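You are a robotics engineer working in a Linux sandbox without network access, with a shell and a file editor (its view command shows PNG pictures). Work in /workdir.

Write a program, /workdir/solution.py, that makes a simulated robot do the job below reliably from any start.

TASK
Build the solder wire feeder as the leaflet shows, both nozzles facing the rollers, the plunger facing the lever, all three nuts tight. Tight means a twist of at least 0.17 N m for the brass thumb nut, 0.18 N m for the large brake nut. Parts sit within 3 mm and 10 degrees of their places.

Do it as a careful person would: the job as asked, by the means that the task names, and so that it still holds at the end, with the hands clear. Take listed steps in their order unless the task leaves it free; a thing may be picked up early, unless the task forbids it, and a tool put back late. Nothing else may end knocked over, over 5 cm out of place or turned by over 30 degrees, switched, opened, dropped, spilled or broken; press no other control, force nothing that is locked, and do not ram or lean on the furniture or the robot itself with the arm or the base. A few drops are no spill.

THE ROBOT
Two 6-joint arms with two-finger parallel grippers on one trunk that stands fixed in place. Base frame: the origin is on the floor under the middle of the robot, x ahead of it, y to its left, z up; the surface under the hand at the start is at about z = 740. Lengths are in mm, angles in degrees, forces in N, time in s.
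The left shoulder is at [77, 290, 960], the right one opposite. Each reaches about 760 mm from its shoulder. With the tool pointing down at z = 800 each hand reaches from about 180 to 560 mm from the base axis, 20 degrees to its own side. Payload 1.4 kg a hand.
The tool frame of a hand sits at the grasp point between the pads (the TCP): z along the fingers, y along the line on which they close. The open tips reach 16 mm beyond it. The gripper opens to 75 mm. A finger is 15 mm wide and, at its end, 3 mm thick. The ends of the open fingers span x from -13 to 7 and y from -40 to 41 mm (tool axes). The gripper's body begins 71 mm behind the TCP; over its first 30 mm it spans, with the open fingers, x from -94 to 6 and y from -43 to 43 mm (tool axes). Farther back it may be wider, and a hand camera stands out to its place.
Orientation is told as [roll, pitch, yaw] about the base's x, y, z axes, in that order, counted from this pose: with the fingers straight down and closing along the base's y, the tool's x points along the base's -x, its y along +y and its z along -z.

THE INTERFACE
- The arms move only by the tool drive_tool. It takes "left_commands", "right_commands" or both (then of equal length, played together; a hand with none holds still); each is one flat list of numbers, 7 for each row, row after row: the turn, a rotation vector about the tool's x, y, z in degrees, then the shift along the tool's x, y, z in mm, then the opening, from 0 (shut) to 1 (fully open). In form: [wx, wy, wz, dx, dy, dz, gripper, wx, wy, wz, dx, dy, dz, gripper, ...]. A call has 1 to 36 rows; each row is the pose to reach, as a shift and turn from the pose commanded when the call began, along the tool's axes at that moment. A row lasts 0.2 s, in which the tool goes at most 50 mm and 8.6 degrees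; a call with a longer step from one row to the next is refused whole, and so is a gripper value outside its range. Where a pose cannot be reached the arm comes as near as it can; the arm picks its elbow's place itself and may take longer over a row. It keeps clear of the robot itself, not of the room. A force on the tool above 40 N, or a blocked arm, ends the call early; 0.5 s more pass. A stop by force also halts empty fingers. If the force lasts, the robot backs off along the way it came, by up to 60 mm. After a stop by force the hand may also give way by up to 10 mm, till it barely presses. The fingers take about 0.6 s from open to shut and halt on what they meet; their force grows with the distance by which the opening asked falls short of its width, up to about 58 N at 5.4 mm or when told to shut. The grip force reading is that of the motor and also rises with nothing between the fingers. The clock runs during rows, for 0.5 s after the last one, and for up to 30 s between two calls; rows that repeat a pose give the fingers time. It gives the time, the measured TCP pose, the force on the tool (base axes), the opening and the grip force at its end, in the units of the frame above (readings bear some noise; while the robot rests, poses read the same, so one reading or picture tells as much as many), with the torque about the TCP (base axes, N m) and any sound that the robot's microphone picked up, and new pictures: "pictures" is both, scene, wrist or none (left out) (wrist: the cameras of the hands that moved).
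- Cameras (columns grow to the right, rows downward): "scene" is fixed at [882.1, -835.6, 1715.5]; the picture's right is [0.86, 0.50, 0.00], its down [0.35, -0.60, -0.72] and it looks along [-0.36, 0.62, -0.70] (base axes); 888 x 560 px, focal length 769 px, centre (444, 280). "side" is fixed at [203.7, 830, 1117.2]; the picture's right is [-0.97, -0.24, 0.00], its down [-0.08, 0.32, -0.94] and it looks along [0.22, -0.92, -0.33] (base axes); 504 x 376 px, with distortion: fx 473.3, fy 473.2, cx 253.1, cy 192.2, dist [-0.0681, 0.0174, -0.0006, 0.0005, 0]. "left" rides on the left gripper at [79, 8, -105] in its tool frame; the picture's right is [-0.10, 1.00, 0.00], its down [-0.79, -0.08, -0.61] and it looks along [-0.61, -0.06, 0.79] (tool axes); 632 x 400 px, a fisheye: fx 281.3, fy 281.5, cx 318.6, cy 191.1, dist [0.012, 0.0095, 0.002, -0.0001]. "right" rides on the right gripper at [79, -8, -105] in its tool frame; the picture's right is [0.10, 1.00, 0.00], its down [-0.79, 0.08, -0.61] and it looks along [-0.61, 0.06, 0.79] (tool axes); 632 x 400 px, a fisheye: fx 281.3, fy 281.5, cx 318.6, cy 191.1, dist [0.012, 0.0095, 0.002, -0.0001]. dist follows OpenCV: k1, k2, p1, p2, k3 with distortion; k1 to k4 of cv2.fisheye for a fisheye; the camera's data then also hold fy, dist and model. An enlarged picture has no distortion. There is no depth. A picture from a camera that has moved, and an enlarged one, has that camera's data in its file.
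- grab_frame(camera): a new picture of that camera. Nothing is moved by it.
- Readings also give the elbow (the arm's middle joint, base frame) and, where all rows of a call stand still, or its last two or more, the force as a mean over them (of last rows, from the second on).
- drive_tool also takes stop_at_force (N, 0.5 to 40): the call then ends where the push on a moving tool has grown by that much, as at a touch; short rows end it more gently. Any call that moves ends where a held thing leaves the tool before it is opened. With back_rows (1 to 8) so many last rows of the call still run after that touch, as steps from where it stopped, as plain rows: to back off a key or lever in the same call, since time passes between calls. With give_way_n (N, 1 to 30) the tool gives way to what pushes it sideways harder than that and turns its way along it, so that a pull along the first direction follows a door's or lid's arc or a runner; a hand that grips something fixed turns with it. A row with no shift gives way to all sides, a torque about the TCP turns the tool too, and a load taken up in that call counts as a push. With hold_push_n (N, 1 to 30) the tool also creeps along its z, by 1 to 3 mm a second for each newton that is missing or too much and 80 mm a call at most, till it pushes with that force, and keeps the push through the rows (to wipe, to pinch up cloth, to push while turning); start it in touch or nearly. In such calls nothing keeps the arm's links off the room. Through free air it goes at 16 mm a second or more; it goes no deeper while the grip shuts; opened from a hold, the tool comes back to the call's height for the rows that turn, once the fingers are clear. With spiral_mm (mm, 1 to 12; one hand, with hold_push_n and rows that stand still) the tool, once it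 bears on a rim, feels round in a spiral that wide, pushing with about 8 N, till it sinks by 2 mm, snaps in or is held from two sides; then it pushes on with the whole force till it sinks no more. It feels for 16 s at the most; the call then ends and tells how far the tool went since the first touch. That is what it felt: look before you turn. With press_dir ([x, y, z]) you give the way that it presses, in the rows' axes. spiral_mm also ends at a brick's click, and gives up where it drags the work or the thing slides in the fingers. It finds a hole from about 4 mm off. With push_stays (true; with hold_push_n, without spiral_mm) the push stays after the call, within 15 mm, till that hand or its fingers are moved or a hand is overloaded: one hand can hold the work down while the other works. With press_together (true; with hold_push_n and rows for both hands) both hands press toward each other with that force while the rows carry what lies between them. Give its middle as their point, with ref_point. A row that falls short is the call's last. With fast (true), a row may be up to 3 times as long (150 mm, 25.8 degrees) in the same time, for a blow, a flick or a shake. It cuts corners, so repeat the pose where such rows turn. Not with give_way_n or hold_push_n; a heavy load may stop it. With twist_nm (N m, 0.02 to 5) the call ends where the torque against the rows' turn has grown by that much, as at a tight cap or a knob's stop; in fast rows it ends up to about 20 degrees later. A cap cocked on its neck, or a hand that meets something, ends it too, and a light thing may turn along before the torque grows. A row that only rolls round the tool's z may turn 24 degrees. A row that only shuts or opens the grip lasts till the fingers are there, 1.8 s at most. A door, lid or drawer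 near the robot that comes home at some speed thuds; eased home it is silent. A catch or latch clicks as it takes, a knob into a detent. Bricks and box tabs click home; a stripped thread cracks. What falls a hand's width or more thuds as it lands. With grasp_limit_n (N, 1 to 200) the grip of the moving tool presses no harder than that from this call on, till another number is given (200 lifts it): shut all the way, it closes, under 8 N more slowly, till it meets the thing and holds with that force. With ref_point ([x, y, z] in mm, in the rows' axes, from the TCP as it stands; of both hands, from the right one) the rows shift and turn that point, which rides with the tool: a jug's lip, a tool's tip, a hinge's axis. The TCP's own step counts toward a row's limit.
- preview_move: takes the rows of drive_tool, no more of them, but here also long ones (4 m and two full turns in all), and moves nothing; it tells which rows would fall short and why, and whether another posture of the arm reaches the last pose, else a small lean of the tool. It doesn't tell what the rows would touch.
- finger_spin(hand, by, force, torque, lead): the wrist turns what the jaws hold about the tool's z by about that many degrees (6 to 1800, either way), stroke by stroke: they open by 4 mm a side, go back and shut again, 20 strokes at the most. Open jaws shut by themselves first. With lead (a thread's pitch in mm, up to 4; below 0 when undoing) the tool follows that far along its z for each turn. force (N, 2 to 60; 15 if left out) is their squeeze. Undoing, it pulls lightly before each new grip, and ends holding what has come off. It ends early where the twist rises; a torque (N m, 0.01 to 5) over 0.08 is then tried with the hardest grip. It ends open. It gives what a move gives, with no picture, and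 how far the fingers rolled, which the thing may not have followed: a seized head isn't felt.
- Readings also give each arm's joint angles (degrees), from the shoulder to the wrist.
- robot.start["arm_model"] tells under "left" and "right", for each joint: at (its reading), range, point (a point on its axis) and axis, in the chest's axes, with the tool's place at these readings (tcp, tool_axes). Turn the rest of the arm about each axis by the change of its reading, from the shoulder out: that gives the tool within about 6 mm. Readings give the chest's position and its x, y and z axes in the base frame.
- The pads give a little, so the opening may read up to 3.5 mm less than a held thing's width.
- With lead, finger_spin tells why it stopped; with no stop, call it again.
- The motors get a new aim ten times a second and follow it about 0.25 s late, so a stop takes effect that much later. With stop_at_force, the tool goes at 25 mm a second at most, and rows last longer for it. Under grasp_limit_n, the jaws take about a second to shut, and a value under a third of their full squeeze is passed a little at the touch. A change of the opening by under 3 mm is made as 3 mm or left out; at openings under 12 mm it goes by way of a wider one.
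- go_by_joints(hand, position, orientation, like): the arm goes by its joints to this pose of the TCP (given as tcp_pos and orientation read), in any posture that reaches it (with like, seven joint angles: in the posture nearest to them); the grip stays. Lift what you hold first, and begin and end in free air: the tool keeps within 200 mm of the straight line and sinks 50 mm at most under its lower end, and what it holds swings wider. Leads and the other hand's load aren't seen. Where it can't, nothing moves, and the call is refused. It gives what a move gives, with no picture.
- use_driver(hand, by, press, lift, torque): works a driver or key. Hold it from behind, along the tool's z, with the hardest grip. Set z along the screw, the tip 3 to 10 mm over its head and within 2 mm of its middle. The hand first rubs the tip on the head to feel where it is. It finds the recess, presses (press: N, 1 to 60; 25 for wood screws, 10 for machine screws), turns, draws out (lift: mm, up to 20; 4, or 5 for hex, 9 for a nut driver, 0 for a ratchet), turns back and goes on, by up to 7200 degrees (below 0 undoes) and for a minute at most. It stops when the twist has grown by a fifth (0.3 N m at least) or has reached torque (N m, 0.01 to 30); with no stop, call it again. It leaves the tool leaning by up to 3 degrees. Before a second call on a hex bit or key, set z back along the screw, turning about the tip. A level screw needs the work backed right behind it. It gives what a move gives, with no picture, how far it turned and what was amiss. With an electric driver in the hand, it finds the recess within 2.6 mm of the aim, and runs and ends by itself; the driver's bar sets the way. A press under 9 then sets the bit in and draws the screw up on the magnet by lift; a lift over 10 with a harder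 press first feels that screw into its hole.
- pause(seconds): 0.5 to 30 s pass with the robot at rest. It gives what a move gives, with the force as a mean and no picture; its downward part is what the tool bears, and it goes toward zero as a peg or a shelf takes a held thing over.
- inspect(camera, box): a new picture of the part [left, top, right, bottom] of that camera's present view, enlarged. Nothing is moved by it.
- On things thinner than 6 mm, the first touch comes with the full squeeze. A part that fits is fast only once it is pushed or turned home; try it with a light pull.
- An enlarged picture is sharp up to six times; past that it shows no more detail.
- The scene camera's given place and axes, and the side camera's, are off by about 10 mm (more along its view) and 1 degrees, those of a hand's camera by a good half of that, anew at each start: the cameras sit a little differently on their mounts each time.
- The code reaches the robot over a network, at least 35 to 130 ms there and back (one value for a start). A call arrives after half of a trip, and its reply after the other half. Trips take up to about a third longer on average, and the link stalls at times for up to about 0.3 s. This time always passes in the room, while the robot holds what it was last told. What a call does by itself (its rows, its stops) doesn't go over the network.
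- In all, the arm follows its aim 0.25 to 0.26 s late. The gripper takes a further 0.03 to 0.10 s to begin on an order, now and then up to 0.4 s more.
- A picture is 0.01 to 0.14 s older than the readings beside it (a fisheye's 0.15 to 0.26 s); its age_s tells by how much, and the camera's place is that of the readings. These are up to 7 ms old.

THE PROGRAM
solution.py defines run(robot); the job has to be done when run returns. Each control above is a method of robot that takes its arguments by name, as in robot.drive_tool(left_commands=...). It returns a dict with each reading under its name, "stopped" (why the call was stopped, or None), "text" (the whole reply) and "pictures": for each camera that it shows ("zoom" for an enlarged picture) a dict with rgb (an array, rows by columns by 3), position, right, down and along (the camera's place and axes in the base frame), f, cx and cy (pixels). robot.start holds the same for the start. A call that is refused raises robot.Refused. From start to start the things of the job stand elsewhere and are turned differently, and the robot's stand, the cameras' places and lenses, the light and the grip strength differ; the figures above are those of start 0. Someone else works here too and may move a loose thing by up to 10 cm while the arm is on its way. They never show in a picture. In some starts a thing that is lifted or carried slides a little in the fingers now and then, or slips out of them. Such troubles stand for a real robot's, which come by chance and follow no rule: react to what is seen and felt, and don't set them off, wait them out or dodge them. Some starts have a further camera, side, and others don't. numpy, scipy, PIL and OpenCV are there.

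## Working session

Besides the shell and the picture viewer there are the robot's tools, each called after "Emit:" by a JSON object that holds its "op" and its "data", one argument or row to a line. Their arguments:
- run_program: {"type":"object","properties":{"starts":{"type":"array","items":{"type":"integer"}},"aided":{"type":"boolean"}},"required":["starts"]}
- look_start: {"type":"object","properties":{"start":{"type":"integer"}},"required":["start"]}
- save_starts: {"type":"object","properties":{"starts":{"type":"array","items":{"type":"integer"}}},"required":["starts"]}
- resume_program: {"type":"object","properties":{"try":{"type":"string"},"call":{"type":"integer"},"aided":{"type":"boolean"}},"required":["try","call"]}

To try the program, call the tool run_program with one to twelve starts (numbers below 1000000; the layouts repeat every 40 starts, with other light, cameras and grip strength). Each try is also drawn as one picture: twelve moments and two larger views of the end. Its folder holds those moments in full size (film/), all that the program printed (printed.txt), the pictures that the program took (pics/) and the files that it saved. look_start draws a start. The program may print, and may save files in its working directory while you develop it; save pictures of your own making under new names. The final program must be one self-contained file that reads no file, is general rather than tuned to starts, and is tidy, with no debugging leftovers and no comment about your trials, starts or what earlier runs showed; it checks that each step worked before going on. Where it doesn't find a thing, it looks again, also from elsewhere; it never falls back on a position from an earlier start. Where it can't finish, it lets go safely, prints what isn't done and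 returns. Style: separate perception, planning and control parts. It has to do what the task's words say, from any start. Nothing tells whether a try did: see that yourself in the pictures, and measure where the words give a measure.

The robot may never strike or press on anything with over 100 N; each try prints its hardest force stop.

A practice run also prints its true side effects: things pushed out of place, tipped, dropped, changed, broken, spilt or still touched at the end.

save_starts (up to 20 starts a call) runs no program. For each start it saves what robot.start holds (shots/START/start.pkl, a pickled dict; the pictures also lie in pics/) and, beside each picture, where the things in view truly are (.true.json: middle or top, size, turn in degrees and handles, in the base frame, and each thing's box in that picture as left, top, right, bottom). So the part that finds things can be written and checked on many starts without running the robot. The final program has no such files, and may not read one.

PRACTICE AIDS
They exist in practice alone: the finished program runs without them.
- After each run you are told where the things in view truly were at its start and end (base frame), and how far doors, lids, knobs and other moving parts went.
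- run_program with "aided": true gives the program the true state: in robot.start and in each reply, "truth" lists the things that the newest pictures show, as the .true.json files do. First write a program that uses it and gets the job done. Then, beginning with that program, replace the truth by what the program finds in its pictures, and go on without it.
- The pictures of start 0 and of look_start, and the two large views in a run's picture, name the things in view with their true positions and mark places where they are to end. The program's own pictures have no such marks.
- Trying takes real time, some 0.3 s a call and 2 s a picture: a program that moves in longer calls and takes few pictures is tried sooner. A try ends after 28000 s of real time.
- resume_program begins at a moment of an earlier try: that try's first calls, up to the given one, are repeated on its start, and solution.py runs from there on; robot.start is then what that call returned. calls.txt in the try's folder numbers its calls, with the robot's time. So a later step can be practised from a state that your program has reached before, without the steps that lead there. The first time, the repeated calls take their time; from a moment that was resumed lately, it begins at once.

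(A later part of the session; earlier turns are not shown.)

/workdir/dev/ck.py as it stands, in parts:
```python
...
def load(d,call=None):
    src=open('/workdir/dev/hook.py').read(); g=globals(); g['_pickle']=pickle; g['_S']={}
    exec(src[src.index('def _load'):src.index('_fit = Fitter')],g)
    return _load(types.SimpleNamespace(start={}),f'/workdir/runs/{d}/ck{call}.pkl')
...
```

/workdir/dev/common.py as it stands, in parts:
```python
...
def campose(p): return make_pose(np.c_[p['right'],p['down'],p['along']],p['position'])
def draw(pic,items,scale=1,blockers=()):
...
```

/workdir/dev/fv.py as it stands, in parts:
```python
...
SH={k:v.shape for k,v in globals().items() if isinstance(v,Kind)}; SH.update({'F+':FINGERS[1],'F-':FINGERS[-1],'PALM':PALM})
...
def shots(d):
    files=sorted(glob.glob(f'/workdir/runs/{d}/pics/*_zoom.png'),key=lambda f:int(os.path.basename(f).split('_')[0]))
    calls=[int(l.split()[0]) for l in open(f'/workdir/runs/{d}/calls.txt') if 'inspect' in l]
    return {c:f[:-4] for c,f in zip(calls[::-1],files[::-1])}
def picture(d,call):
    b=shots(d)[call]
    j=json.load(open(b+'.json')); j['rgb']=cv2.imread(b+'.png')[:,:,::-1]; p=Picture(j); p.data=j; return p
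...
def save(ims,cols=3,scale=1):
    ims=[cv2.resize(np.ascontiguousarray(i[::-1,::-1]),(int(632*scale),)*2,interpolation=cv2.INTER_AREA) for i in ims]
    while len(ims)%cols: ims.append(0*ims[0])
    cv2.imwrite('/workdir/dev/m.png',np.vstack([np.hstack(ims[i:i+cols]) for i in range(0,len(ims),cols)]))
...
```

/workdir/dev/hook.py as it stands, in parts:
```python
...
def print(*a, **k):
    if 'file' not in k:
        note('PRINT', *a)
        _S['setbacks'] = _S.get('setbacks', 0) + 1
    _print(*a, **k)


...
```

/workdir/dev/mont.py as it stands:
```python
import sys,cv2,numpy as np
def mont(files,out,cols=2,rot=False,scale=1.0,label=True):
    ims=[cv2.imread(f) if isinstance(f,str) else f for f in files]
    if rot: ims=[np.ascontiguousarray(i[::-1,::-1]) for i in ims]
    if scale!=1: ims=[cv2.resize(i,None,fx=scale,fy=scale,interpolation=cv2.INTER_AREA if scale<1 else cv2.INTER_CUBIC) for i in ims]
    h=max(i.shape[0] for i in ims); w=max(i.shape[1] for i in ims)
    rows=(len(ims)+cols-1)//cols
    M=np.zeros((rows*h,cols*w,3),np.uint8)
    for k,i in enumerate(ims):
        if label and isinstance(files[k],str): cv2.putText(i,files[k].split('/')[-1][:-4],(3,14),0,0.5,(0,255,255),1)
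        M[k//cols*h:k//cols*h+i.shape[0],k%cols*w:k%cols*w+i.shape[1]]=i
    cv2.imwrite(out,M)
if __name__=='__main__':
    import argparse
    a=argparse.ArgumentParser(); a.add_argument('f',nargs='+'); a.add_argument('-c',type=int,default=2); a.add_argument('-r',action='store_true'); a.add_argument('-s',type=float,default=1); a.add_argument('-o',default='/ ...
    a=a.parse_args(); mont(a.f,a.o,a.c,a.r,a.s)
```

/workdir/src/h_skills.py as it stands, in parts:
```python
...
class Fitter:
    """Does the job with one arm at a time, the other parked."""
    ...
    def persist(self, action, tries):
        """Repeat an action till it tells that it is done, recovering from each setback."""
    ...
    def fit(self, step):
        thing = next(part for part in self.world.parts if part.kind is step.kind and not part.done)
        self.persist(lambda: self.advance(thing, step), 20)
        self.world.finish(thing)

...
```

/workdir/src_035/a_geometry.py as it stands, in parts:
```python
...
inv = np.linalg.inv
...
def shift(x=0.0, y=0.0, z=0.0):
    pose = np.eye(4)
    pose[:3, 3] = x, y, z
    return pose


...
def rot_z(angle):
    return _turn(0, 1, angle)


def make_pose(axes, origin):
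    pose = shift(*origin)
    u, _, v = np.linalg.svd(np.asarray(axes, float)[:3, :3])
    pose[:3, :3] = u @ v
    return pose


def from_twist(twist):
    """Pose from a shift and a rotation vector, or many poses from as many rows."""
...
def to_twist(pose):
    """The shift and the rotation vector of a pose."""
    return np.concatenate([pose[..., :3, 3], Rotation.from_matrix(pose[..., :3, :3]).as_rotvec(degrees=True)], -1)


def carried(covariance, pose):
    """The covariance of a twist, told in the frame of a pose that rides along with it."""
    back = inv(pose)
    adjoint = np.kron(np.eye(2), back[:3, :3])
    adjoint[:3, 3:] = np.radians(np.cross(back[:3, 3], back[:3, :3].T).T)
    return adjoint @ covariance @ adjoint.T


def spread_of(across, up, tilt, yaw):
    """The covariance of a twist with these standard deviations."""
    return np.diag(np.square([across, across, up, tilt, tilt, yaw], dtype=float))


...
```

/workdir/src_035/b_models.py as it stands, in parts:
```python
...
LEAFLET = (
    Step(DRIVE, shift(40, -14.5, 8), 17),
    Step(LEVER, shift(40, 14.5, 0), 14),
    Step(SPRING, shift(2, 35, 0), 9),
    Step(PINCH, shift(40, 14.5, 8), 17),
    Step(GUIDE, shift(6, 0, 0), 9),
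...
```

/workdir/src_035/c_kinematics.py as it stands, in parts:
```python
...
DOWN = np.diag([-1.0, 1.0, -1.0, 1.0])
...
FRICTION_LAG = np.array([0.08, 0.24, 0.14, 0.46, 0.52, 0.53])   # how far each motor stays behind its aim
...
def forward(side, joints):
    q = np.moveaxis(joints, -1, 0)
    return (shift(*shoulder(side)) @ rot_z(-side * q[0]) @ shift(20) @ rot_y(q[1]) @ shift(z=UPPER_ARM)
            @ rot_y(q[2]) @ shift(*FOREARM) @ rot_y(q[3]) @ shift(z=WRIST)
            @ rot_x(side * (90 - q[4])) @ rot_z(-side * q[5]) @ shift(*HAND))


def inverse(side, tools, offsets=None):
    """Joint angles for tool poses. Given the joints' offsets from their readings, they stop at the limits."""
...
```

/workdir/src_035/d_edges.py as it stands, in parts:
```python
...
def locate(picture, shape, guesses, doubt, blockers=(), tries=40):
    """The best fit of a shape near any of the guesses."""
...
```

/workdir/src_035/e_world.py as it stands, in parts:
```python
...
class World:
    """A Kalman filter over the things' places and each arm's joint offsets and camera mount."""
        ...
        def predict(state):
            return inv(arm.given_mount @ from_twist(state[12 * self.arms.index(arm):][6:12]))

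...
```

View /workdir/dev/m.png

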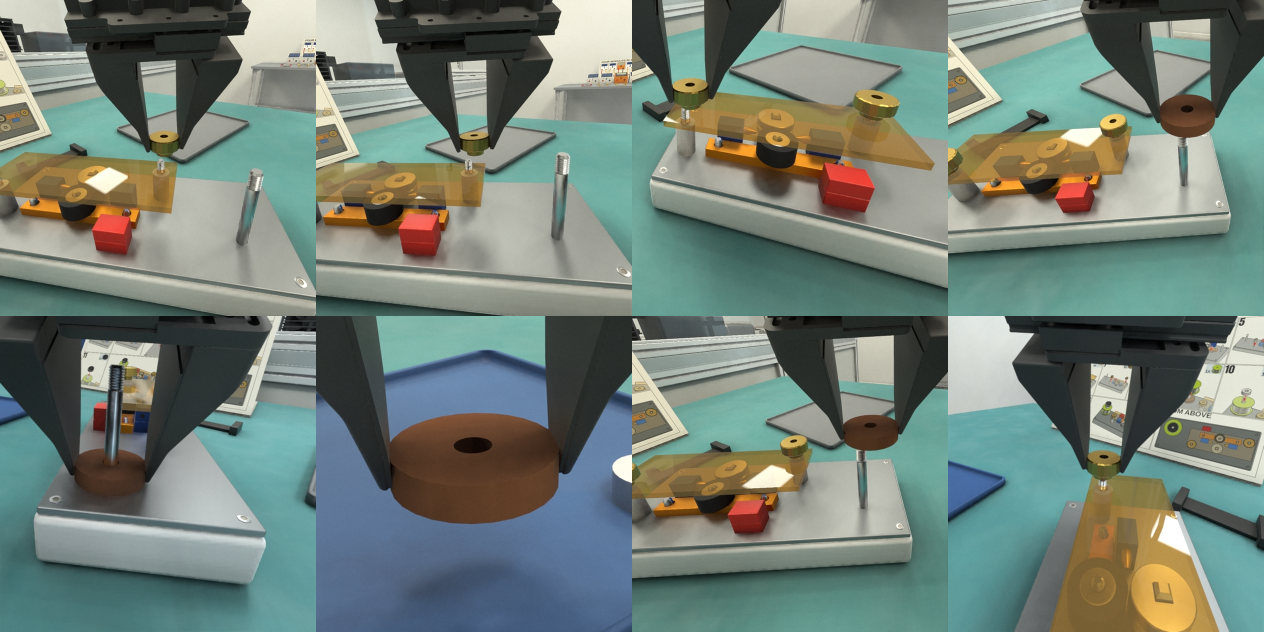

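```bash
cd /workdir/dev; L=$(awk '$4=="inspect" && NR>208 && NR<346 {printf "c%d ",$1}' ../runs/035_start355/calls.txt); echo $L; python3 fv.py 8 0.28 035_start355 $L; cp m.png m1.png;  L=$(awk '$4=="inspect" && NR>192 && NR<376 {printf "c%d ",$1}' ../runs/035_start350/calls.txt); echo $L; python3 fv.py 9 0.26 035_start350 $L
```

```text
c209 c212 c218 c222 c226 c231 c232 c234 c236 c239 c242 c245 c251 c255 c256 c258 c260 c264 c267 c270 c277 c280 c288 c291 c297 c301 c302 c304 c306 c310 c318 c321 c327 c330 c333 c336 c344
c193 c197 c198 c200 c202 c205 c208 c211 c219 c222 c225 c228 c235 c239 c240 c242 c244 c247 c251 c253 c258 c261 c268 c271 c277 c281 c282 c284 c286 c289 c292 c295 c300 c303 c308 c311 c317 c321 c322 c324 c326 c329 c333 c336 c341 c345 c351 c354 c360 c366 c369 c373
```

View /workdir/dev/m1.png

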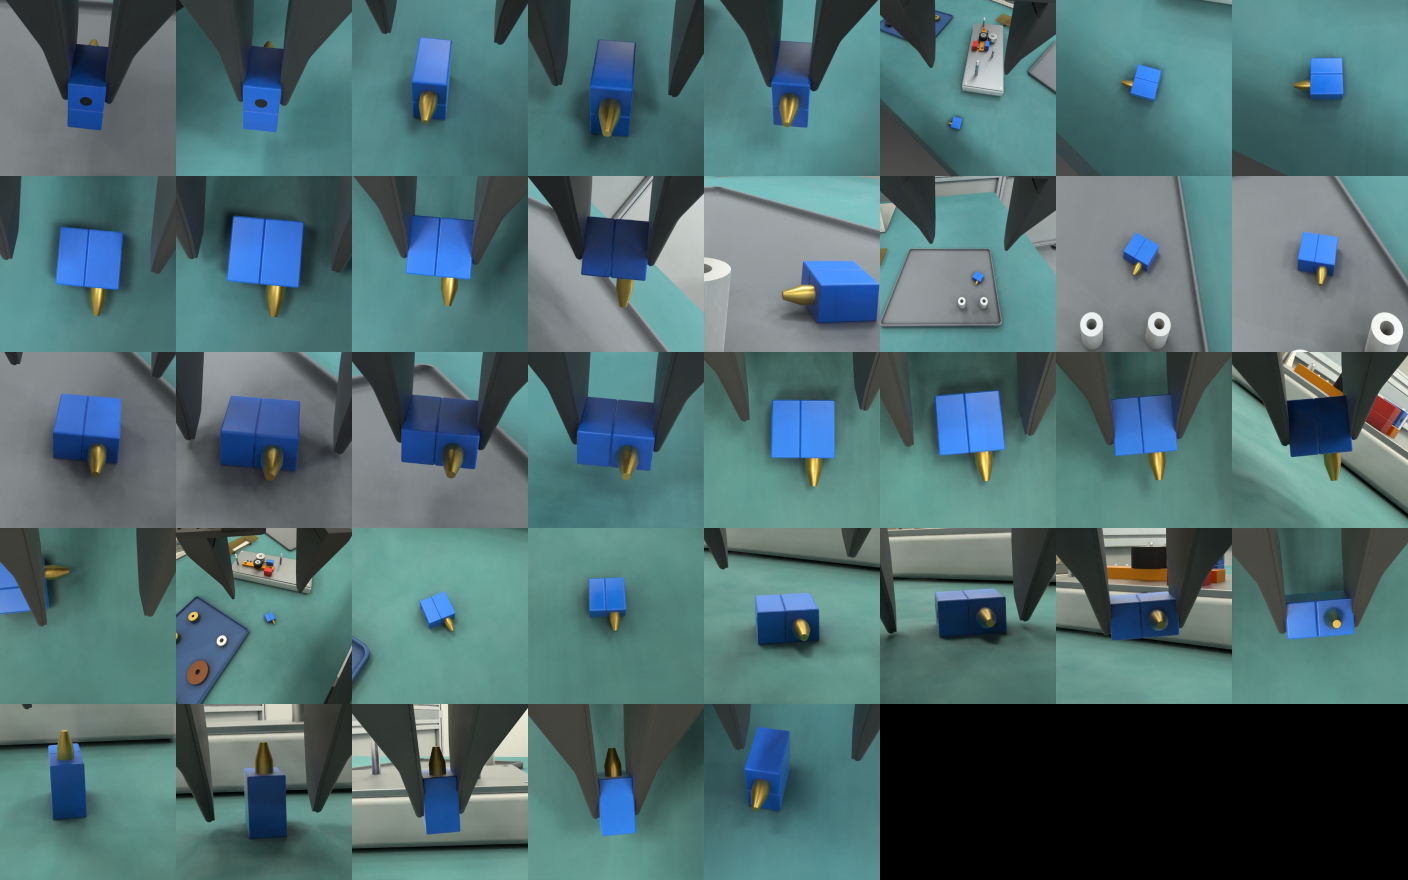

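View /workdir/dev/m.png

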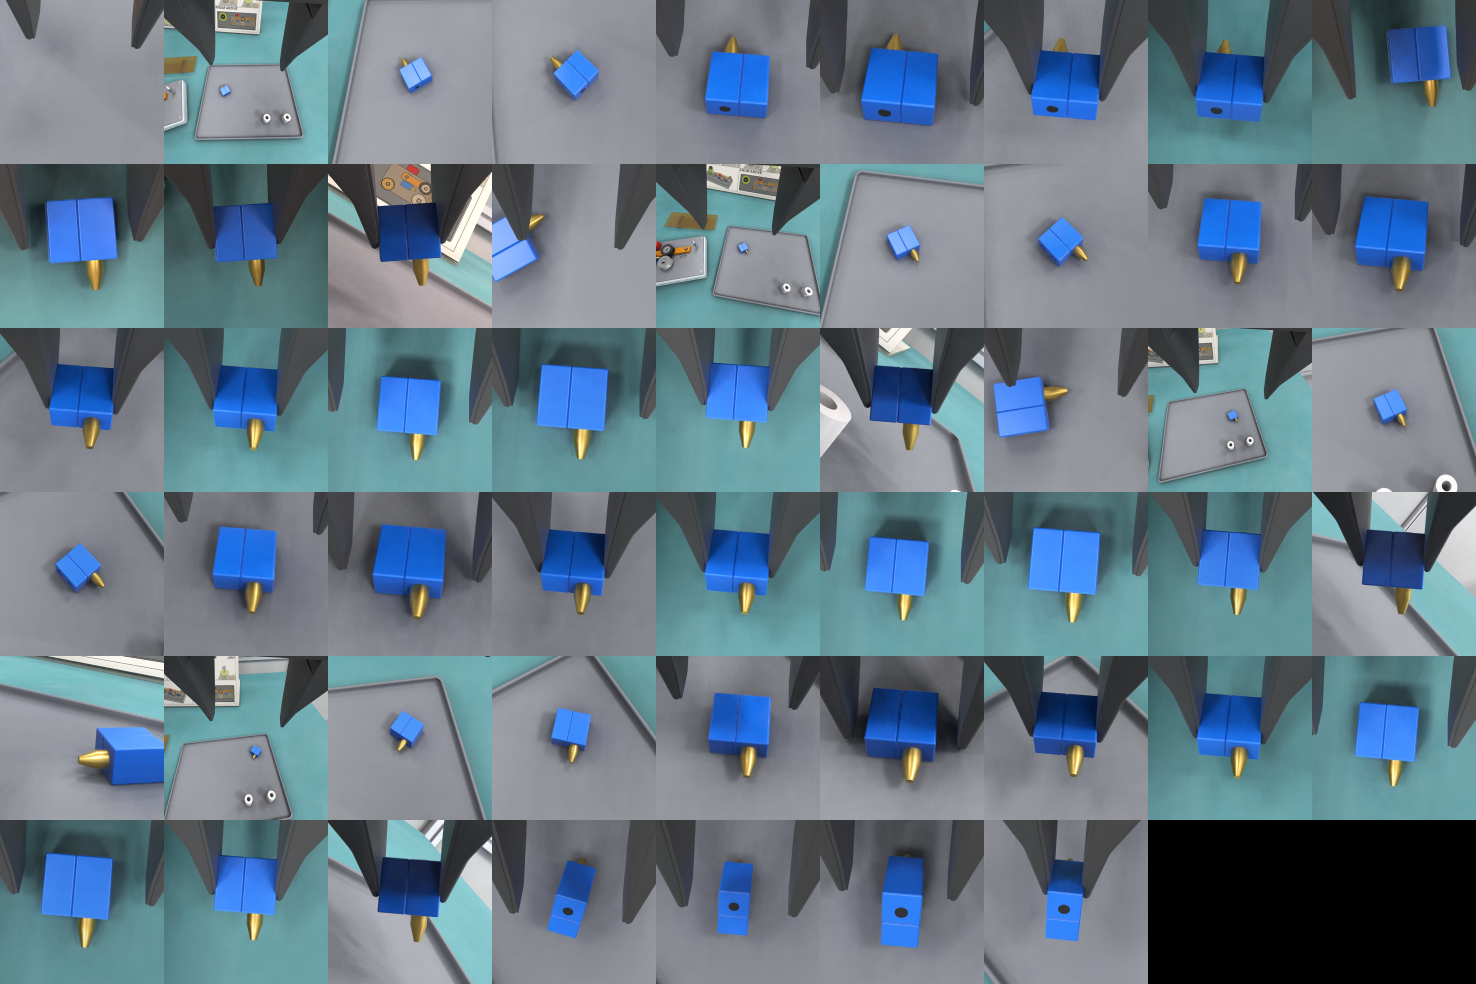

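```bash
cd /workdir; grep -n "^GUIDE\|^SPRING" -A5 src/b_models.py | cut -c1-170; grep -n "class Kind" -A32 src/b_models.py; sed -n 159,250p src/f_planning.py; grep -h "leg .*up\[" runs/0{2,3}*/log.txt | sed 's/.*\] leg//' | cut -c1-110 | head -40
```

```text
93:SPRING = Kind("spring block", Shape(
94-    *moulding(11, 7, 9.6, 19.85), *beneath(circle(2.6, 0, -6), circle(2.6, 0, 6)),
95-    Solid(apply(shift(0, 0, 4.1) @ rot_x(90), turned([(3, 7), (3, 11.5), (2.5, 12)])))),
96-    19.85, 360, ((-20, 15), (0.3, 1), (0.2, 1)), around(4), ((-6, 0, 0), (6, 0, 0)),
97-    (rot_x(-90), rot_x(111), rot_y(90), rot_y(-90), UPSIDE_DOWN))
98:GUIDE = Kind("wire guide", Shape(
99-    *moulding(10, 6, 10, 22.15), *beneath(circle(2.6, 0, -5), circle(2.6, 0, 5)),
100-    Solid(apply(shift(0, 0, 15.1) @ rot_y(90), turned([(3, 10), (3, 13), (1.2, 20.2)]))),
101-    Mark(apply(shift(0, 0, 15.2) @ rot_y(-90), circle(2.05, 10.3)), (-1, 0, 0))),
102-    22.15, 360, ((195, 240), (0.3, 1), (0.3, 1)), around(3.5), ((-5, 0, 0), (5, 0, 0)),
103-    (rot_x(90), rot_x(-90), rot_y(-90), rot_y(54), UPSIDE_DOWN))
58:class Kind:
59-    """A sort of part. Its frame lies in the middle of its underside."""
60-    name: str
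61-    shape: Shape
62-    top: float                  # height of its top face
63-    symmetry: float             # turn after which it looks the same, 0 if round
64-    colour: tuple               # ranges of hue, saturation and value on its top face
65-    spots: tuple                # where on the top face that colour is
66-    holes: tuple = ((0, 0, 0),)  # where its pins go in
67-    falls: tuple = ()           # the turns after which it can lie still, other than upright
68-
69-    @cached_property
70-    def lies(self):
71-        """Its poses at rest on a floor, with its middle over the origin; the upright one first."""
72-        poses = [fall @ shift(z=-self.top / 2) for fall in self.falls]
73-        return np.array([np.eye(4)] + [shift(z=-self.shape.lowest(pose)) @ pose for pose in poses])
74-
75-
76-def around(radius):
77-    return (radius, 0), (0, radius), (-radius, 0), (0, -radius)
78-
79-
80-ANY_HUE = (0, 360)
81-ON_RIM, UPSIDE_DOWN = rot_y(90), rot_y(180)
82-BASE = Kind("housing", HOUSING, 0, 360, (ANY_HUE, (0, 0.35), (0.1, 1)), around(30))
83-DRIVE = Kind("drive roller", Shape(
84-    Solid(turned([(13.5, 0), (14, 0.5), (14, 6), (13, 7)]), weight=0.6),
85-    Solid(turned([(13, 7), (14, 8), (14, 13.5), (13.5, 14)]), weight=0.6),
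86-    Mark(square(3.85, 14), weight=2), *beneath(square(3.85, 0))),
87-    14, 90, (ANY_HUE, (0, 0.3), (0.15, 1)), around(9), falls=(ON_RIM, ON_RIM @ rot_z(45)))
88-LEVER = Kind("pinch lever", Shape(
89-    Solid(block((-49.85, 49.85), (-6.8, 6.8), (0.2, 7.85))), Solid(turned([(3, 8), (3, 22), (1.5, 25.2)])),
90-    Mark(circle(3.6, 8, -41)), Mark(circle(3.6, 8, 41)), *beneath(circle(3.6, 0.1, -41), circle(3.6, 0.1, 41))),
def posture_cost(arm, terrain, tools, opening):
    """How awkward each tool pose is, with the way straight up from it; infinite where it cannot be had."""
    costs, steep = np.full(len(tools), np.inf), tools[:, 2, 2] < -0.55
    tools, lifted = tools[steep], tools[steep]
    lifted[:, 2, 3] = np.maximum(tools[:, 2, 3] + 30, (tools[:, 2, 3] > DECK + 10) * (DECK + 88))
    room = np.minimum(arm.room_at(tools), arm.room_at(lifted))
    elbow, roll = arm.joints_for(tools)[:, [2, 5]].T
    cost = (0.8 * np.clip(1 - room / 14, 0, 1) ** 2 + 1.2 * np.clip((STRETCHED - elbow) / 22, 0, 1) ** 2
            + 0.2 * (roll / 100) ** 2)
    cost[room < 2] = np.inf
    cost[room >= 2] += terrain.hand_cost(tools[room >= 2], opening)
    costs[steep] = cost
    return costs


def likenesses(kind):
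    """The turns that leave a part the same."""
    return rot_z(np.arange(0, 360, kind.symmetry or 10))


def alike(pose, model, kind):
    """A part's pose, turned to that one of its like poses which is nearest to the model."""
    turn = yaw_of(inv(pose) @ model)
    return pose @ rot_z(turn - wrap(turn, kind.symmetry) if kind.symmetry else turn)


def resting_places(world, terrain, kind, fallen):
    """Poses on the bare table and in the trays where a part can be set down to be taken anew."""
    room = cv2.distanceTransform(world.bare.astype(np.uint8), cv2.DIST_L2, 3) * 5
    spots = [spot for spot in world.ground[::8, ::8][room[::8, ::8] > 35] if 220 < spot[0] < 520 and abs(spot[1]) < 260]
    for tray in world.trays:
        if tray.known:
            spots += [(*apply(world.pose(tray), (x, y, 0))[:2], TRAY_FLOOR) for x in (-60, 0, 60) for y in (-45, 0, 45)]
    yaws = np.arange(0, 360 if fallen else kind.symmetry or 1, 15 if kind is COVER else 30)
    places = np.array([shift(*spot) @ rot_z(yaw) for spot in spots for yaw in yaws]).reshape(-1, 4, 4)
    size = np.maximum(kind.shape.points[:, :2].max(0), fallen * 18) + 8
    floor = np.array(list(itertools.product(*[np.linspace(-s, s, int(s / 4) + 2) for s in size], [1.0])))
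    places = places[terrain.headroom(terrain.roomy, apply(places, floor)) > 0]
    return (places[:, None] @ kind.lies).reshape(-1, 4, 4) if fallen else places


@dataclass(eq=False)
class Leg:
    """One carry of a part. Of the part's like poses, start and end are those that suit the grip."""
    arm: "Arm"
    grip: Grip
    start: np.ndarray
    end: np.ndarray
    opening: float              # of the jaws on their way down to the part
    final: bool
    cost: float


def widest_opening(terrain, tool, width):
    """How wide the jaws can open round a part and still be clear of its neighbours."""
    return width + next((room for room in (20, 16) if terrain.hand_cost(tool[None], width + 1.4 * room)[0] < 9), 13)


def plan_leg(world, terrain, thing, step, pose):
    """The first carry on the cheapest way of a part from a pose to its seat, by way of resting places if need be."""
    kind, turns, fallen, leg = thing.kind, likenesses(thing.kind), tilt_of(pose) > FALLEN, None
    options = list(itertools.product(world.arms, GRIPS[kind] + (TURNING_GRIPS[kind] if fallen else [])))

    def costs_at(places, arm, grip, tool):
        cost = posture_cost(arm, terrain, (places[:, None] @ (turns @ tool)).reshape(-1, 4, 4), grip.width + 7)
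        return cost.reshape(len(places), -1) + 1 + grip.cost / 2 + 0.3 * thing.misses[arm, grip]

    places = np.array([terrain.raised(kind.shape, pose), world.pose(world.housing) @ step.seat])
    for staged in (False, True):
        if staged:
            places = np.vstack([places, resting_places(world, terrain, kind, fallen)])
        take = np.array([costs_at(places, arm, grip, grip.tool).min(1) for arm, grip in options])
        leave = take.copy()
        for row, (arm, grip) in zip(leave, options):
            if grip.release is not None:
                row[:], row[1] = costs_at(places, arm, grip, grip.release).min(1), np.inf
        to_go = np.where(np.arange(len(places)) == 1, 0, np.inf)
        for _ in range(5):
            to_go[2:] = (take + (leave + to_go).min(1)[:, None]).min(0)[2:]
        total = take[:, :1] + leave + to_go
        option, place = np.unravel_index(total.argmin(), total.shape)
        if np.isfinite(total.min()):
            arm, grip = options[option]
            start, end = (places[k] @ turns[costs_at(places[[k]], arm, grip, tool).argmin()]
                          for k, tool in ((0, grip.tool), (place, grip.lean @ grip.tool)))
            opening = widest_opening(terrain, start @ grip.tool, grip.width)
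            leg = Leg(arm, grip, start, end, opening, place == 1, total.min())
        if total.min() < 4 or np.isinf(take[:, :2]).all(0).any():
            break
    return leg


 right w6 tilt0 tip[ 0.  1. 15.] final=False cost9.55 up[ 0. -1.  0.]>[ 0. -1.  0.] to[ 248. -143.  747.] q[ 5
 right w6 tilt0 tip[-0. -1. 15.] final=False cost9.55 up[0. 1. 0.]>[0. 1. 0.] to[ 248. -143.  747.] q[ 57.  40
 right w6 tilt57 tip[ 0.  1. 14.] final=False cost6.55 up[ 0. -1.  0.]>[0. 0. 1.] to[250. -20. 740.] q[48. 56.
 left w34 tilt57 tip[1. 0. 9.] final=False cost6.04 up[-0.9 -0.3  0. ]>[0. 0. 1.] to[450. 180. 740.] q[-17.  3
 right w28 tilt57 tip[1. 0. 6.] final=False cost6.38 up[-1.  0.  0.]>[0. 0. 1.] to[330.  60. 740.] q[36. 55. 9
 right w15 tilt10 tip[ 1.  0. 14.] final=False cost9.11 up[-1.  0.  0.]>[-1.  -0.2  0. ] to[ 278. -227.  748.]
 right w15 tilt57 tip[ 1.  0. 13.] final=False cost6.11 up[-1. -0.  0.]>[0. 0. 1.] to[370.  60. 740.] q[23. 55
 left w22 tilt57 tip[1. 0. 5.] final=False cost6.00 up[-1.   0.2  0. ]>[0. 0. 1.] to[370.  60. 740.] q[ 26.  5
 right w6 tilt22 tip[ 0.  1. 15.] final=False cost9.68 up[ 0. -1.  0.]>[ 0. -1.  0.] to[327. 138. 747.] q[ 30.
 left w6 tilt57 tip[ 0.  1. 14.] final=False cost6.67 up[ 0. -1.  0.]>[0. 0. 1.] to[ 290. -140.  740.] q[13. 5
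 right w27 tilt57 tip[1. 0. 6.] final=False cost6.13 up[-1.  -0.2  0. ]>[0. 0. 1.] to[330. 140. 740.] q[ 26.  
 right w15 tilt57 tip[ 1.  0. 13.] final=False cost6.12 up[-1.  -0.2  0. ]>[0. 0. 1.] to[ 410. -100.  740.] q[
 right w25 tilt45 tip[ 1.  0. 10.] final=False cost13.88 up[-1.   0.2  0. ]>[-0. -0. -1.] to[ 290. -220.  755.
 right w25 tilt45 tip[-1.  0. 10.] final=False cost13.88 up[ 1.  -0.2  0. ]>[ 0.  0. -1.] to[ 290. -220.  755.
 right w15 tilt57 tip[ 1.  0. 13.] final=False cost6.00 up[-1.  0.  0.]>[0. 0. 1.] to[ 370. -100.  740.] q[36.
 right w25 tilt22 tip[-1.  0.  9.] final=False cost5.05 up[ 0.9 -0.3  0. ]>[0.7 0.1 0.7] to[ 416. -220.  745.]
 right w25 tilt0 tip[0. 0. 5.] final=True cost2.05 up[ 0.7 -0.1  0.7]>[0. 0. 1.] to[344.   7. 807.] q[ 20.  26
 left w28 tilt0 tip[-1.  0.  7.] final=False cost9.01 up[1. 0. 0.]>[1. 0. 0.] to[524. 289. 758.] q[ 52.  33. 1
 left w28 tilt22 tip[-1.  0.  7.] final=False cost9.01 up[ 1.  -0.2 -0. ]>[1. 0. 0.] to[ 294. -106.  754.] q[ 
 left w28 tilt45 tip[-1.  0.  6.] final=False cost6.01 up[1. 0. 0.]>[0. 0. 1.] to[290. 220. 740.] q[ 61.  35. 
 left w28 tilt45 tip[ 1. -0.  6.] final=False cost6.01 up[-1.  -0.2 -0. ]>[0. 0. 1.] to[290. 220. 740.] q[ 66.
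 right w15 tilt57 tip[ 1.  0. 13.] final=False cost6.01 up[-1.  -0.2  0. ]>[0. 0. 1.] to[330. -20. 740.] q[ 61
 right w28 tilt45 tip[-1. -1.  6.] final=False cost6.04 up[0.7 0.7 0. ]>[0. 0. 1.] to[ 250. -140.  740.] q[ 66
 right w28 tilt45 tip[1. 1. 6.] final=False cost6.04 up[-0.8 -0.6  0. ]>[0. 0. 1.] to[ 250. -140.  740.] q[ 67
 left w22 tilt57 tip[1. 0. 5.] final=False cost6.11 up[-1.  -0.2  0. ]>[0. 0. 1.] to[535. 378. 744.] q[  9.  4
 left w34 tilt46 tip[0. 0. 8.] final=True cost3.24 up[-1.  0.  0.]>[0. 0. 1.] to[535.  67. 825.] q[14. 58. 94.
 right w28 tilt45 tip[1. 1. 6.] final=False cost6.19 up[-0.7 -0.7  0. ]>[0. 0. 1.] to[ 250. -180.  740.] q[ 16
 right w28 tilt57 tip[1. 1. 6.] final=False cost6.74 up[-0.8 -0.6 -0. ]>[0. 0. 1.] to[370. 100. 740.] q[  6.  
 right w15 tilt45 tip[-1.  0. 13.] final=False cost6.21 up[1.  0.2 0. ]>[0. 0. 1.] to[ 290. -140.  740.] q[ 14
 right w14 tilt57 tip[ 1.  0. 13.] final=False cost6.28 up[-1.  0.  0.]>[0. 0. 1.] to[410. -20. 740.] q[39. 59
 right w15 tilt57 tip[ 1.  0. 13.] final=False cost6.00 up[-1.  -0.2  0. ]>[0. 0. 1.] to[290. 140. 740.] q[ 50
 right w22 tilt64 tip[ 1.  1. 11.] final=False cost8.44 up[ 0. -1.  0.]>[-0.8  0.   0.6] to[322. -16. 748.] q[
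 right w12 tilt20 tip[ 0.  0. 12.] final=False cost4.42 up[-0.8  0.   0.6]>[0. 0. 1.] to[250.  20. 740.] q[28.
```

```bash
cd /workdir/dev; cat common.py | head -40; cat > t3.py <<'E'
from fv import *
d='035_start355'; H=shift(429,-128,774)@rot_z(26.5)
ims=[]
for c,k in ((463,9),(488,9),(615,10),(753,11),(791,11),(817,11),(785,11),(788,11)):
    p=picture(d,c); j=p.data
    cam=make_pose(np.transpose([j['right'],j['down'],j['along']]),j['position'])
    g=inv(cam)@H; doubt=spread_of(8,8,1,1)+carried(spread_of(3,3,3,3),g)
    f=locate(p,SH[f'BASE{k}'],[g],doubt,[],1500)
    f=locate(p,SH[f'BASE{k}'],[f.pose],doubt/9,[],200)
    print(c,round(f.support,2),f.count,to_twist(inv(cam)@H@inv(f.pose)))
    ims.append(draw(p,[(SH[f'BASE{k}'],f.pose)],1,[]))
save(ims,4,0.55)
E
python3 t3.py
```

```text
import sys,glob,pickle,os,time
sys.path.insert(0,'/workdir/dev')
for _f in sorted(glob.glob('/workdir/src/*.py')): exec(compile(open(_f).read(),_f,'exec'))
from mont import mont
from scipy.optimize import least_squares
from plot import panel,grid
np.set_printoptions(suppress=True,linewidth=200,precision=2)
def campose(p): return make_pose(np.c_[p['right'],p['down'],p['along']],p['position'])
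def draw(pic,items,scale=1,blockers=()):
    im=cv2.resize(np.ascontiguousarray(pic.rgb[:,:,::-1]),None,fx=scale,fy=scale,interpolation=cv2.INTER_CUBIC)
    for shape,pose in items:
        o=Outline(pic,shape,pose,blockers)
        if not len(o): continue
        o.match(1.2); m=o.misfit(pose)
        for u,e,t in zip(o.pixels,m,o.trust):
            cv2.circle(im,tuple(np.round(((u+.5)*scale-.5)*8).astype(int).tolist()),6,(0,255,0) if abs(e)<1 and t>.2 else (0,0,255),-1,cv2.LINE_AA,3)
    return im
import lib0
def loadlog(d):
    L=pickle.load(open(f'/workdir/runs/{d}/log.pkl','rb'))
    return {t:(r['pictures']['zoom'],l,c) for t,c,r,l in L if 'zoom' in r.get('pictures',{})}
def bundle(views,shape,gauge=None,prior=0.5,show=True):
    """views: (pics,pose,blockers[,doubt]); solves per-piece shift and extents."""
    n=shape.piece.max()+1; A=[];b=[];w=[]
    lo=np.array([shape.samples[shape.piece==k,:3].min(0) if (shape.piece==k).any() else np.zeros(3) for k in range(n)]); hi=np.array([shape.samples[shape.piece==k,:3].max(0) if (shape.piece==k).any() else np.zeros(3) for k in range(n)])
    N=7*n+6*len(views); pcs=[]; S=np.full(N,1e-4); S[:7*n]=1/prior**2
    for i,v in enumerate(views):
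        pics,pose,bl=v[:3]
        if len(v)>3: S[7*n+6*i:7*n+6*i+6]=1/np.square(v[3])
        for p in pics:
            o=Outline(p,shape,pose,bl,2.5)
            if len(o)<4: continue
            sp=max(1.2,0.3*p.f/np.median(apply(pose,o.points)[:,2])); o.match(sp); J=o.slopes(pose); k=shape.piece[o.index]
            rel=(o.points-(lo+hi)[k]/2)/np.maximum((hi-lo)[k]/2,1e-3); M=np.zeros((len(o),N)); M[:,7*n+6*i:7*n+6*i+6]=J
            rnd=(abs((hi-lo)[k,0]-(hi-lo)[k,1])<.1); top=(rel[:,2]>.999)&rnd
            rad=(J[:,:2]*rel[:,:2]).sum(1)
            cols=np.c_[J[:,0],J[:,1],np.where(rnd,rad*~top,J[:,0]*rel[:,0]),np.where(rnd,top*rad/np.maximum(norm(rel[:,:2],axis=1),.1),J[:,1]*rel[:,1]),J[:,2]*(1-rel[:,2])/2,J[:,2]*(1+rel[:,2])/2,0*rad]
            for c in range(7): M[np.arange(len(o)),7*k+c]=cols[:,c]
            A.append(M); b.append(o.misfit(pose)); w.append(o.trust); pcs.append(k)
    A=np.vstack(A); b=np.concatenate(b); w=np.concatenate(w); pcs=np.concatenate(pcs); x=np.zeros(N)
463 0.93 772 [ -4.26  -3.63 -10.98  -3.35  -1.07   2.  ]
488 0.88 793 [ -4.23  -1.86 -11.54  -3.27  -1.07   2.02]
615 0.89 831 [ -2.02  -4.21 -12.95  -3.34  -1.19   2.02]
753 0.83 823 [-5.71 -3.7  -7.82 -3.42 -0.76  2.38]
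791 0.53 464 [ 6.12  0.92  3.64 -2.15 -0.22  0.92]
817 0.85 880 [-5.2  -2.91 -9.01 -3.43 -0.83  2.39]
785 0.64 606 [ 6.26  0.61  3.09 -2.35 -0.51  0.71]
788 0.54 519 [ 5.9   0.3   3.09 -2.39 -0.37  0.79]
```

View /workdir/dev/m.png

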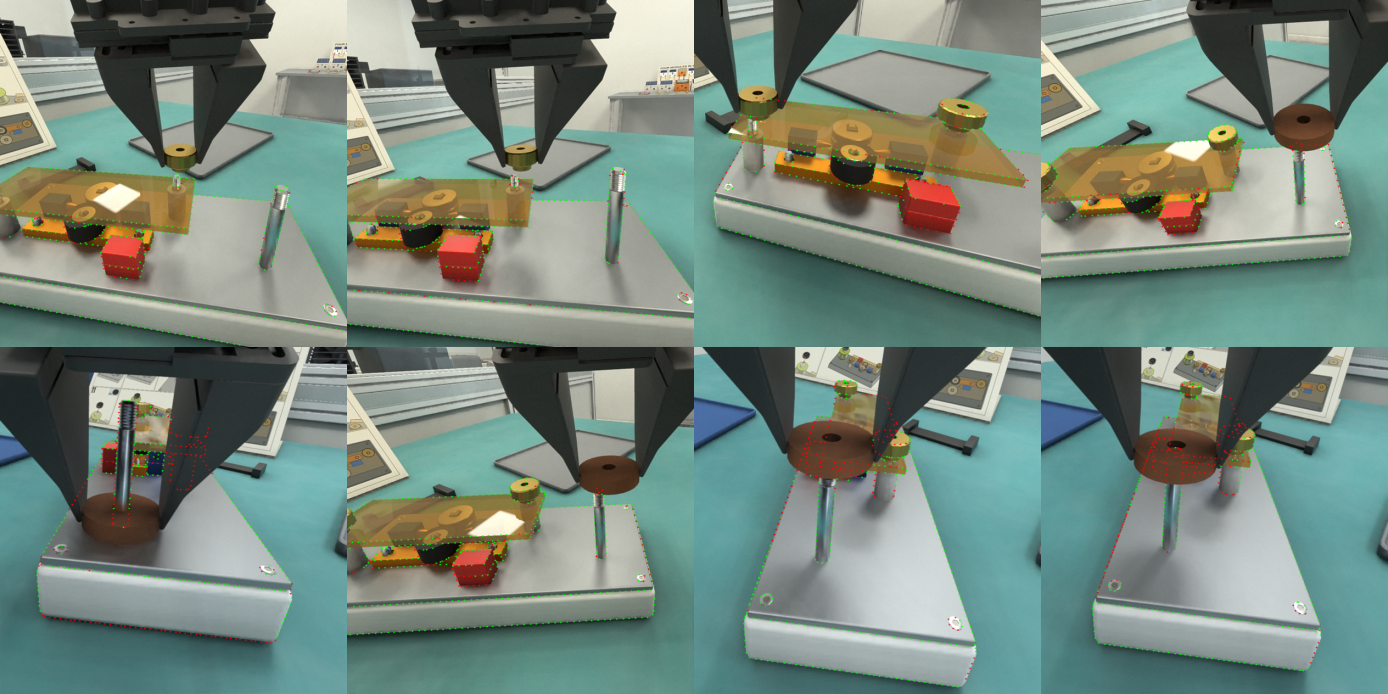

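Emit:
{"op": "save_starts", "data": {
  "starts": [355]
}}

```text
shots/355: start.pkl, pics/000_scene.true.json, pics/000_right.true.json, pics/000_left.true.json, pics/000_side.true.json
```

```bash
cd /workdir/dev; cat > replay.py <<'E'
# offline replay of a run's pictures through the program: replay.py RUN_startX lastcall [slip-after-call ...]
from fv import *
d=sys.argv[1]; LAST=int(sys.argv[2]); SLIPS=set(map(int,sys.argv[3:]))
calls=sorted(shots(d)); pos=[0]
def cur(): return calls[pos[0]-1] if pos[0] else 0
def note(*a):
    if a[0] in ('leg',) and a[1]: x=a[1]; print(f'[{cur()}] leg',x.arm.name,x.grip.width,x.final,x.start[2,:3],x.end[2,:3],x.end[:3,3])
    if a[0] in ('found',): print(f'[{cur()}]',*a)
class Fake:
    class Refused(Exception): pass
    start=pickle.load(open(f'/workdir/shots/{d.split("start")[1]}/start.pkl','rb'))
    def inspect(s,camera,box):
        pos[0]+=1
        if cur()>LAST: raise SystemExit
        return dict(pictures=dict(zoom=picture(d,cur()).data))
    def drive_tool(s,**k):
        name='left' if 'left_commands' in k else 'right'; arm=f.arms[name=='right']; row=np.array(k[name+'_commands'][-7:])
        pose=arm.aim@from_twist(np.roll(row[:6],3)); stop=None
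        q=inverse(arm.side,pose); q=q-np.clip(q-arm.joints,-FRICTION_LAG,FRICTION_LAG); pose=forward(arm.side,q)@inv(DOWN)
        op=row[6]*75 or f.leg.grip.width-1.3
        if cur() in SLIPS: SLIPS.remove(cur()); op,stop=0,'measured'
        return {'stopped':stop,name+'_orientation':Rotation.from_matrix(pose[:3,:3]).as_euler('xyz',degrees=True),name+'_tcp_pos':pose[:3,3],name+'_opening':op,name+'_contact_force':[0]*3,name+'_ft_torque':[0,0,1]}
f=Fitter(Fake())
def sync(arm):
    tool=campose(json.load(open(shots(d)[calls[pos[0]]]+'.json')))@inv(arm.given_mount); q=inverse(arm.side,tool)
    if np.abs(q-arm.joints).max()>6: print('   DIVERGED',calls[pos[0]],arm.name,q-arm.joints)
    arm.joints=q; arm.aim=tool
def wrap_(cls,n):
    old=getattr(cls,n)
    def new(self,arm,*a): sync(arm); return old(self,arm,*a)
    setattr(cls,n,new)
for n in 'sight_fingers sight_housing sight sight_held'.split(): wrap_(World,n)
wrap_(Fitter,'look_around')
learn=World._learn
def _learn(self,predict,fit,noise):
    a=self.state[:24].copy(); inn=to_twist(inv(predict(self.state))@fit.pose); r=learn(self,predict,fit,noise); ch=self.state[:24]-a; k=12*(np.abs(ch).argmax()//12)
    if np.abs(ch).max()>0.25: print(f'[{cur()}]',sys._getframe(1).f_code.co_name,f's={fit.support:.2f}','inn',inn,'LR'[k//12],self.state[k:k+12],flush=True)
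    return r
World._learn=_learn
f.persist(f.survey,3)
for step in LEAFLET: print('==',step.kind.name,cur()); f.fit(step)
E
sleep 20; ls ../shots/355; timeout 550 python3 replay.py 035_start355 470 226 2>&1 | grep -v "found" | cut -c1-190
```

```text
pics
start.pkl
[3] sight_fingers s=0.99 inn [-8.72 -4.71  8.93  0.02  0.29 -0.36] L [ -0.    -0.    -0.    -0.    -0.    -0.     4.11  -2.36 -12.67  -0.26  -0.14   0.29]
Traceback (most recent call last):
  File "/workdir/dev/replay.py", line 40, in <module>
    f.persist(f.survey,3)
    ~~~~~~~~~^^^^^^^^^^^^
  File "/workdir/src/h_skills.py", line 393, in persist
    done, self.interrupted = action(), False
                             ~~~~~~^^
  File "/workdir/src/h_skills.py", line 66, in survey
    self.look_around(arm, [world.housing])
    ~~~~~~~~~~~~~~~~^^^^^^^^^^^^^^^^^^^^^^
  File "/workdir/dev/replay.py", line 30, in new
    def new(self,arm,*a): sync(arm); return old(self,arm,*a)
                                            ~~~^^^^^^^^^^^^^
  File "/workdir/src/h_skills.py", line 36, in look_around
    self.world.discover(arm, picture, [thing for thing in wanted if not thing.known])
    ~~~~~~~~~~~~~~~~~~~^^^^^^^^^^^^^^^^^^^^^^^^^^^^^^^^^^^^^^^^^^^^^^^^^^^^^^^^^^^^^^
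  File "/workdir/src/e_world.py", line 204, in discover
    if self._is_vacant(kind, place) and self._confirm(arm, picture, missing[-1], place):
                                        ~~~~~~~~~~~~~^^^^^^^^^^^^^^^^^^^^^^^^^^^^^^^^^^
  File "/workdir/src/e_world.py", line 248, in _confirm
NameError: name 'note' is not defined. Did you mean: 'None'?
```

```bash
cd /workdir/dev; sed -i 's/^class Fake:/import common; common.note=note\nclass Fake:/' replay.py; timeout 570 python3 -u replay.py 035_start355 470 226 2>&1 | grep -v "found" | cut -c1-190
```

```text
[3] sight_fingers s=0.99 inn [-8.72 -4.71  8.93  0.02  0.29 -0.36] L [ -0.    -0.    -0.    -0.    -0.    -0.     4.11  -2.36 -12.67  -0.26  -0.14   0.29]
[5] _confirm s=0.89 inn [ -0.99 -14.48 -13.84   3.31   1.74   0.  ] L [  0.    -0.46  -0.4   -2.79   0.38  -0.08   4.11  -2.39 -12.67  -0.28  -0.13   0.29]
   DIVERGED 7 left [  0.3    6.83 -13.12   7.43  -0.62  -0.73]
[7] sight_housing s=0.86 inn [-12.1   11.2  -14.26   3.59   2.37  -0.43] L [  0.04  -1.98  -0.12  -1.77  -0.18  -6.39   4.19  -2.07 -12.66  -0.12  -0.17   0.3 ]
   DIVERGED 48 right [-35.65  19.31 -20.     3.2    1.49   0.08]
   DIVERGED 50 right [-40.61  -1.61 -11.86   7.8    1.01  59.85]
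   DIVERGED 52 right [-31.93  -1.39 -12.28   7.97   1.22 -60.52]
   DIVERGED 55 right [ 55.8   35.69 -48.31   9.77  25.03  77.95]
[55] sight_housing s=0.70 inn [-12.07 -13.9  -22.38  -0.64   3.03   5.83] R [ 0.13 -2.01 -0.98  0.02  0.45  0.12  0.36  3.03 -6.46 -0.15 -0.03 -0.05]
   DIVERGED 56 right [ 14.78  53.76 -71.15   5.44  26.02  77.91]
   DIVERGED 59 right [  2.56  22.5   11.63 -36.83   3.34   9.3 ]
   DIVERGED 68 left [ 15.38  46.87 -71.45  49.25   6.49  76.06]
[84] _confirm s=0.73 inn [ 7.09 20.99  7.82  0.88 -0.46 -0.  ] L [  0.18  -1.94  -0.11  -2.03  -0.27  -6.07   4.21  -1.88 -12.67  -0.04  -0.18   0.3 ]
   DIVERGED 96 left [ -0.72  20.85 -26.46   0.23 -36.01 -67.2 ]
   DIVERGED 117 left [ 28.5   60.48 -87.12  49.66  12.26  51.38]
   DIVERGED 120 left [ 10.24  32.21 -40.3   11.66 -22.8   -5.45]
   DIVERGED 123 left [ 13.4   44.89 -56.61  34.82   1.16 122.38]
   DIVERGED 146 left [ 13.76  41.8  -38.74  -3.92  -7.64  -0.86]
   DIVERGED 150 right [-17.74  23.16 -13.14  11.5    2.24   2.44]
[156] _confirm s=0.70 inn [-23.69   5.23  22.91  -1.4   -0.57   0.  ] R [ 0.31 -2.37 -0.69  1.45  1.2   2.01  1.06  3.8   4.48  0.09  0.13  0.11]
   DIVERGED 157 right [   1.13    9.32   -0.89    4.41  -35.22 -125.32]
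[164] _confirm s=0.68 inn [ -9.97   3.13 -10.2   -2.03   0.09   0.  ] R [ 0.25 -2.3  -0.78  1.12  0.68  1.39  0.98  3.3   2.08 -0.22  0.08  0.05]
   DIVERGED 165 left [ 34.6   60.49 -86.32  61.8    2.84 122.68]
   DIVERGED 170 left [ 12.89  41.43 -67.76  48.76 -32.63  62.46]
   DIVERGED 173 right [-13.99  30.76 -19.07 -12.87   3.5    9.09]
   DIVERGED 184 right [-13.62  15.44   5.11 -29.98   2.95 -34.44]
   DIVERGED 189 left [ 33.52  51.77 -63.06  12.68   6.86  79.87]
   DIVERGED 234 left [ 48.4   30.07 -41.77  10.99  -9.23  38.58]
   DIVERGED 255 left [ 12.13  35.45 -48.54   4.32   3.09  48.45]
   DIVERGED 277 left [ -9.54  36.34 -13.47  -9.84 -29.28  21.14]
   DIVERGED 291 right [ 44.04  83.02 -88.93  26.9   41.95  98.67]
   DIVERGED 321 right [  32.2    18.61   51.17 -104.92    8.98 -171.33]
   DIVERGED 327 left [ 31.91  19.44  24.55 -88.15  -5.58  -8.06]
   DIVERGED 336 left [ 42.89  45.07 -12.3   -2.76  16.61 -68.58]
   DIVERGED 344 right [ 76.08  29.4  -24.56  19.31  -2.39 -23.36]
   DIVERGED 349 right [ 53.95  13.96  -3.7   -2.28 -37.61 -79.51]
   DIVERGED 353 left [ 58.06  -7.92  34.35   6.28   5.1  123.39]
   DIVERGED 355 left [ 29.19  42.14 -67.97  37.9  -29.48  12.37]
   DIVERGED 375 right [ 39.61  31.3  -26.31  -5.57   1.37  -0.28]
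   DIVERGED 377 right [ -7.8    0.97  30.15 -40.58   1.95 -45.62]
   DIVERGED 383 left [ 75.67  56.3  -63.03   4.42   3.71  48.04]
   DIVERGED 385 left [ 60.59  43.41 -57.55  11.2    1.06  25.38]
   DIVERGED 402 right [  5.62  24.89   1.78 -46.12   2.97   4.48]
   DIVERGED 408 right [  5.93  27.86  -1.09 -46.27   2.44 -39.37]
   DIVERGED 410 left [ 60.38  65.44 -86.54   8.4   15.15  71.01]
   DIVERGED 431 left [ 68.85  77.46 -87.84  11.71  19.01  80.53]
Traceback (most recent call last):
  File "/workdir/dev/replay.py", line 41, in <module>
    f.persist(f.survey,3)
    ~~~~~~~~~^^^^^^^^^^^^
  File "/workdir/src/h_skills.py", line 393, in persist
    done, self.interrupted = action(), False
                             ~~~~~~^^
  File "/workdir/src/h_skills.py", line 81, in survey
    self.search(part, *(trays if trays and part.kind is not COVER else [(600, 0)]))
    ~~~~~~~~~~~^^^^^^^^^^^^^^^^^^^^^^^^^^^^^^^^^^^^^^^^^^^^^^^^^^^^^^^^^^^^^^^^^^^^
  File "/workdir/src/h_skills.py", line 54, in search
    raise Failure(f"the {thing.kind.name} is nowhere to be seen")
common.Failure: the cover is nowhere to be seen
```

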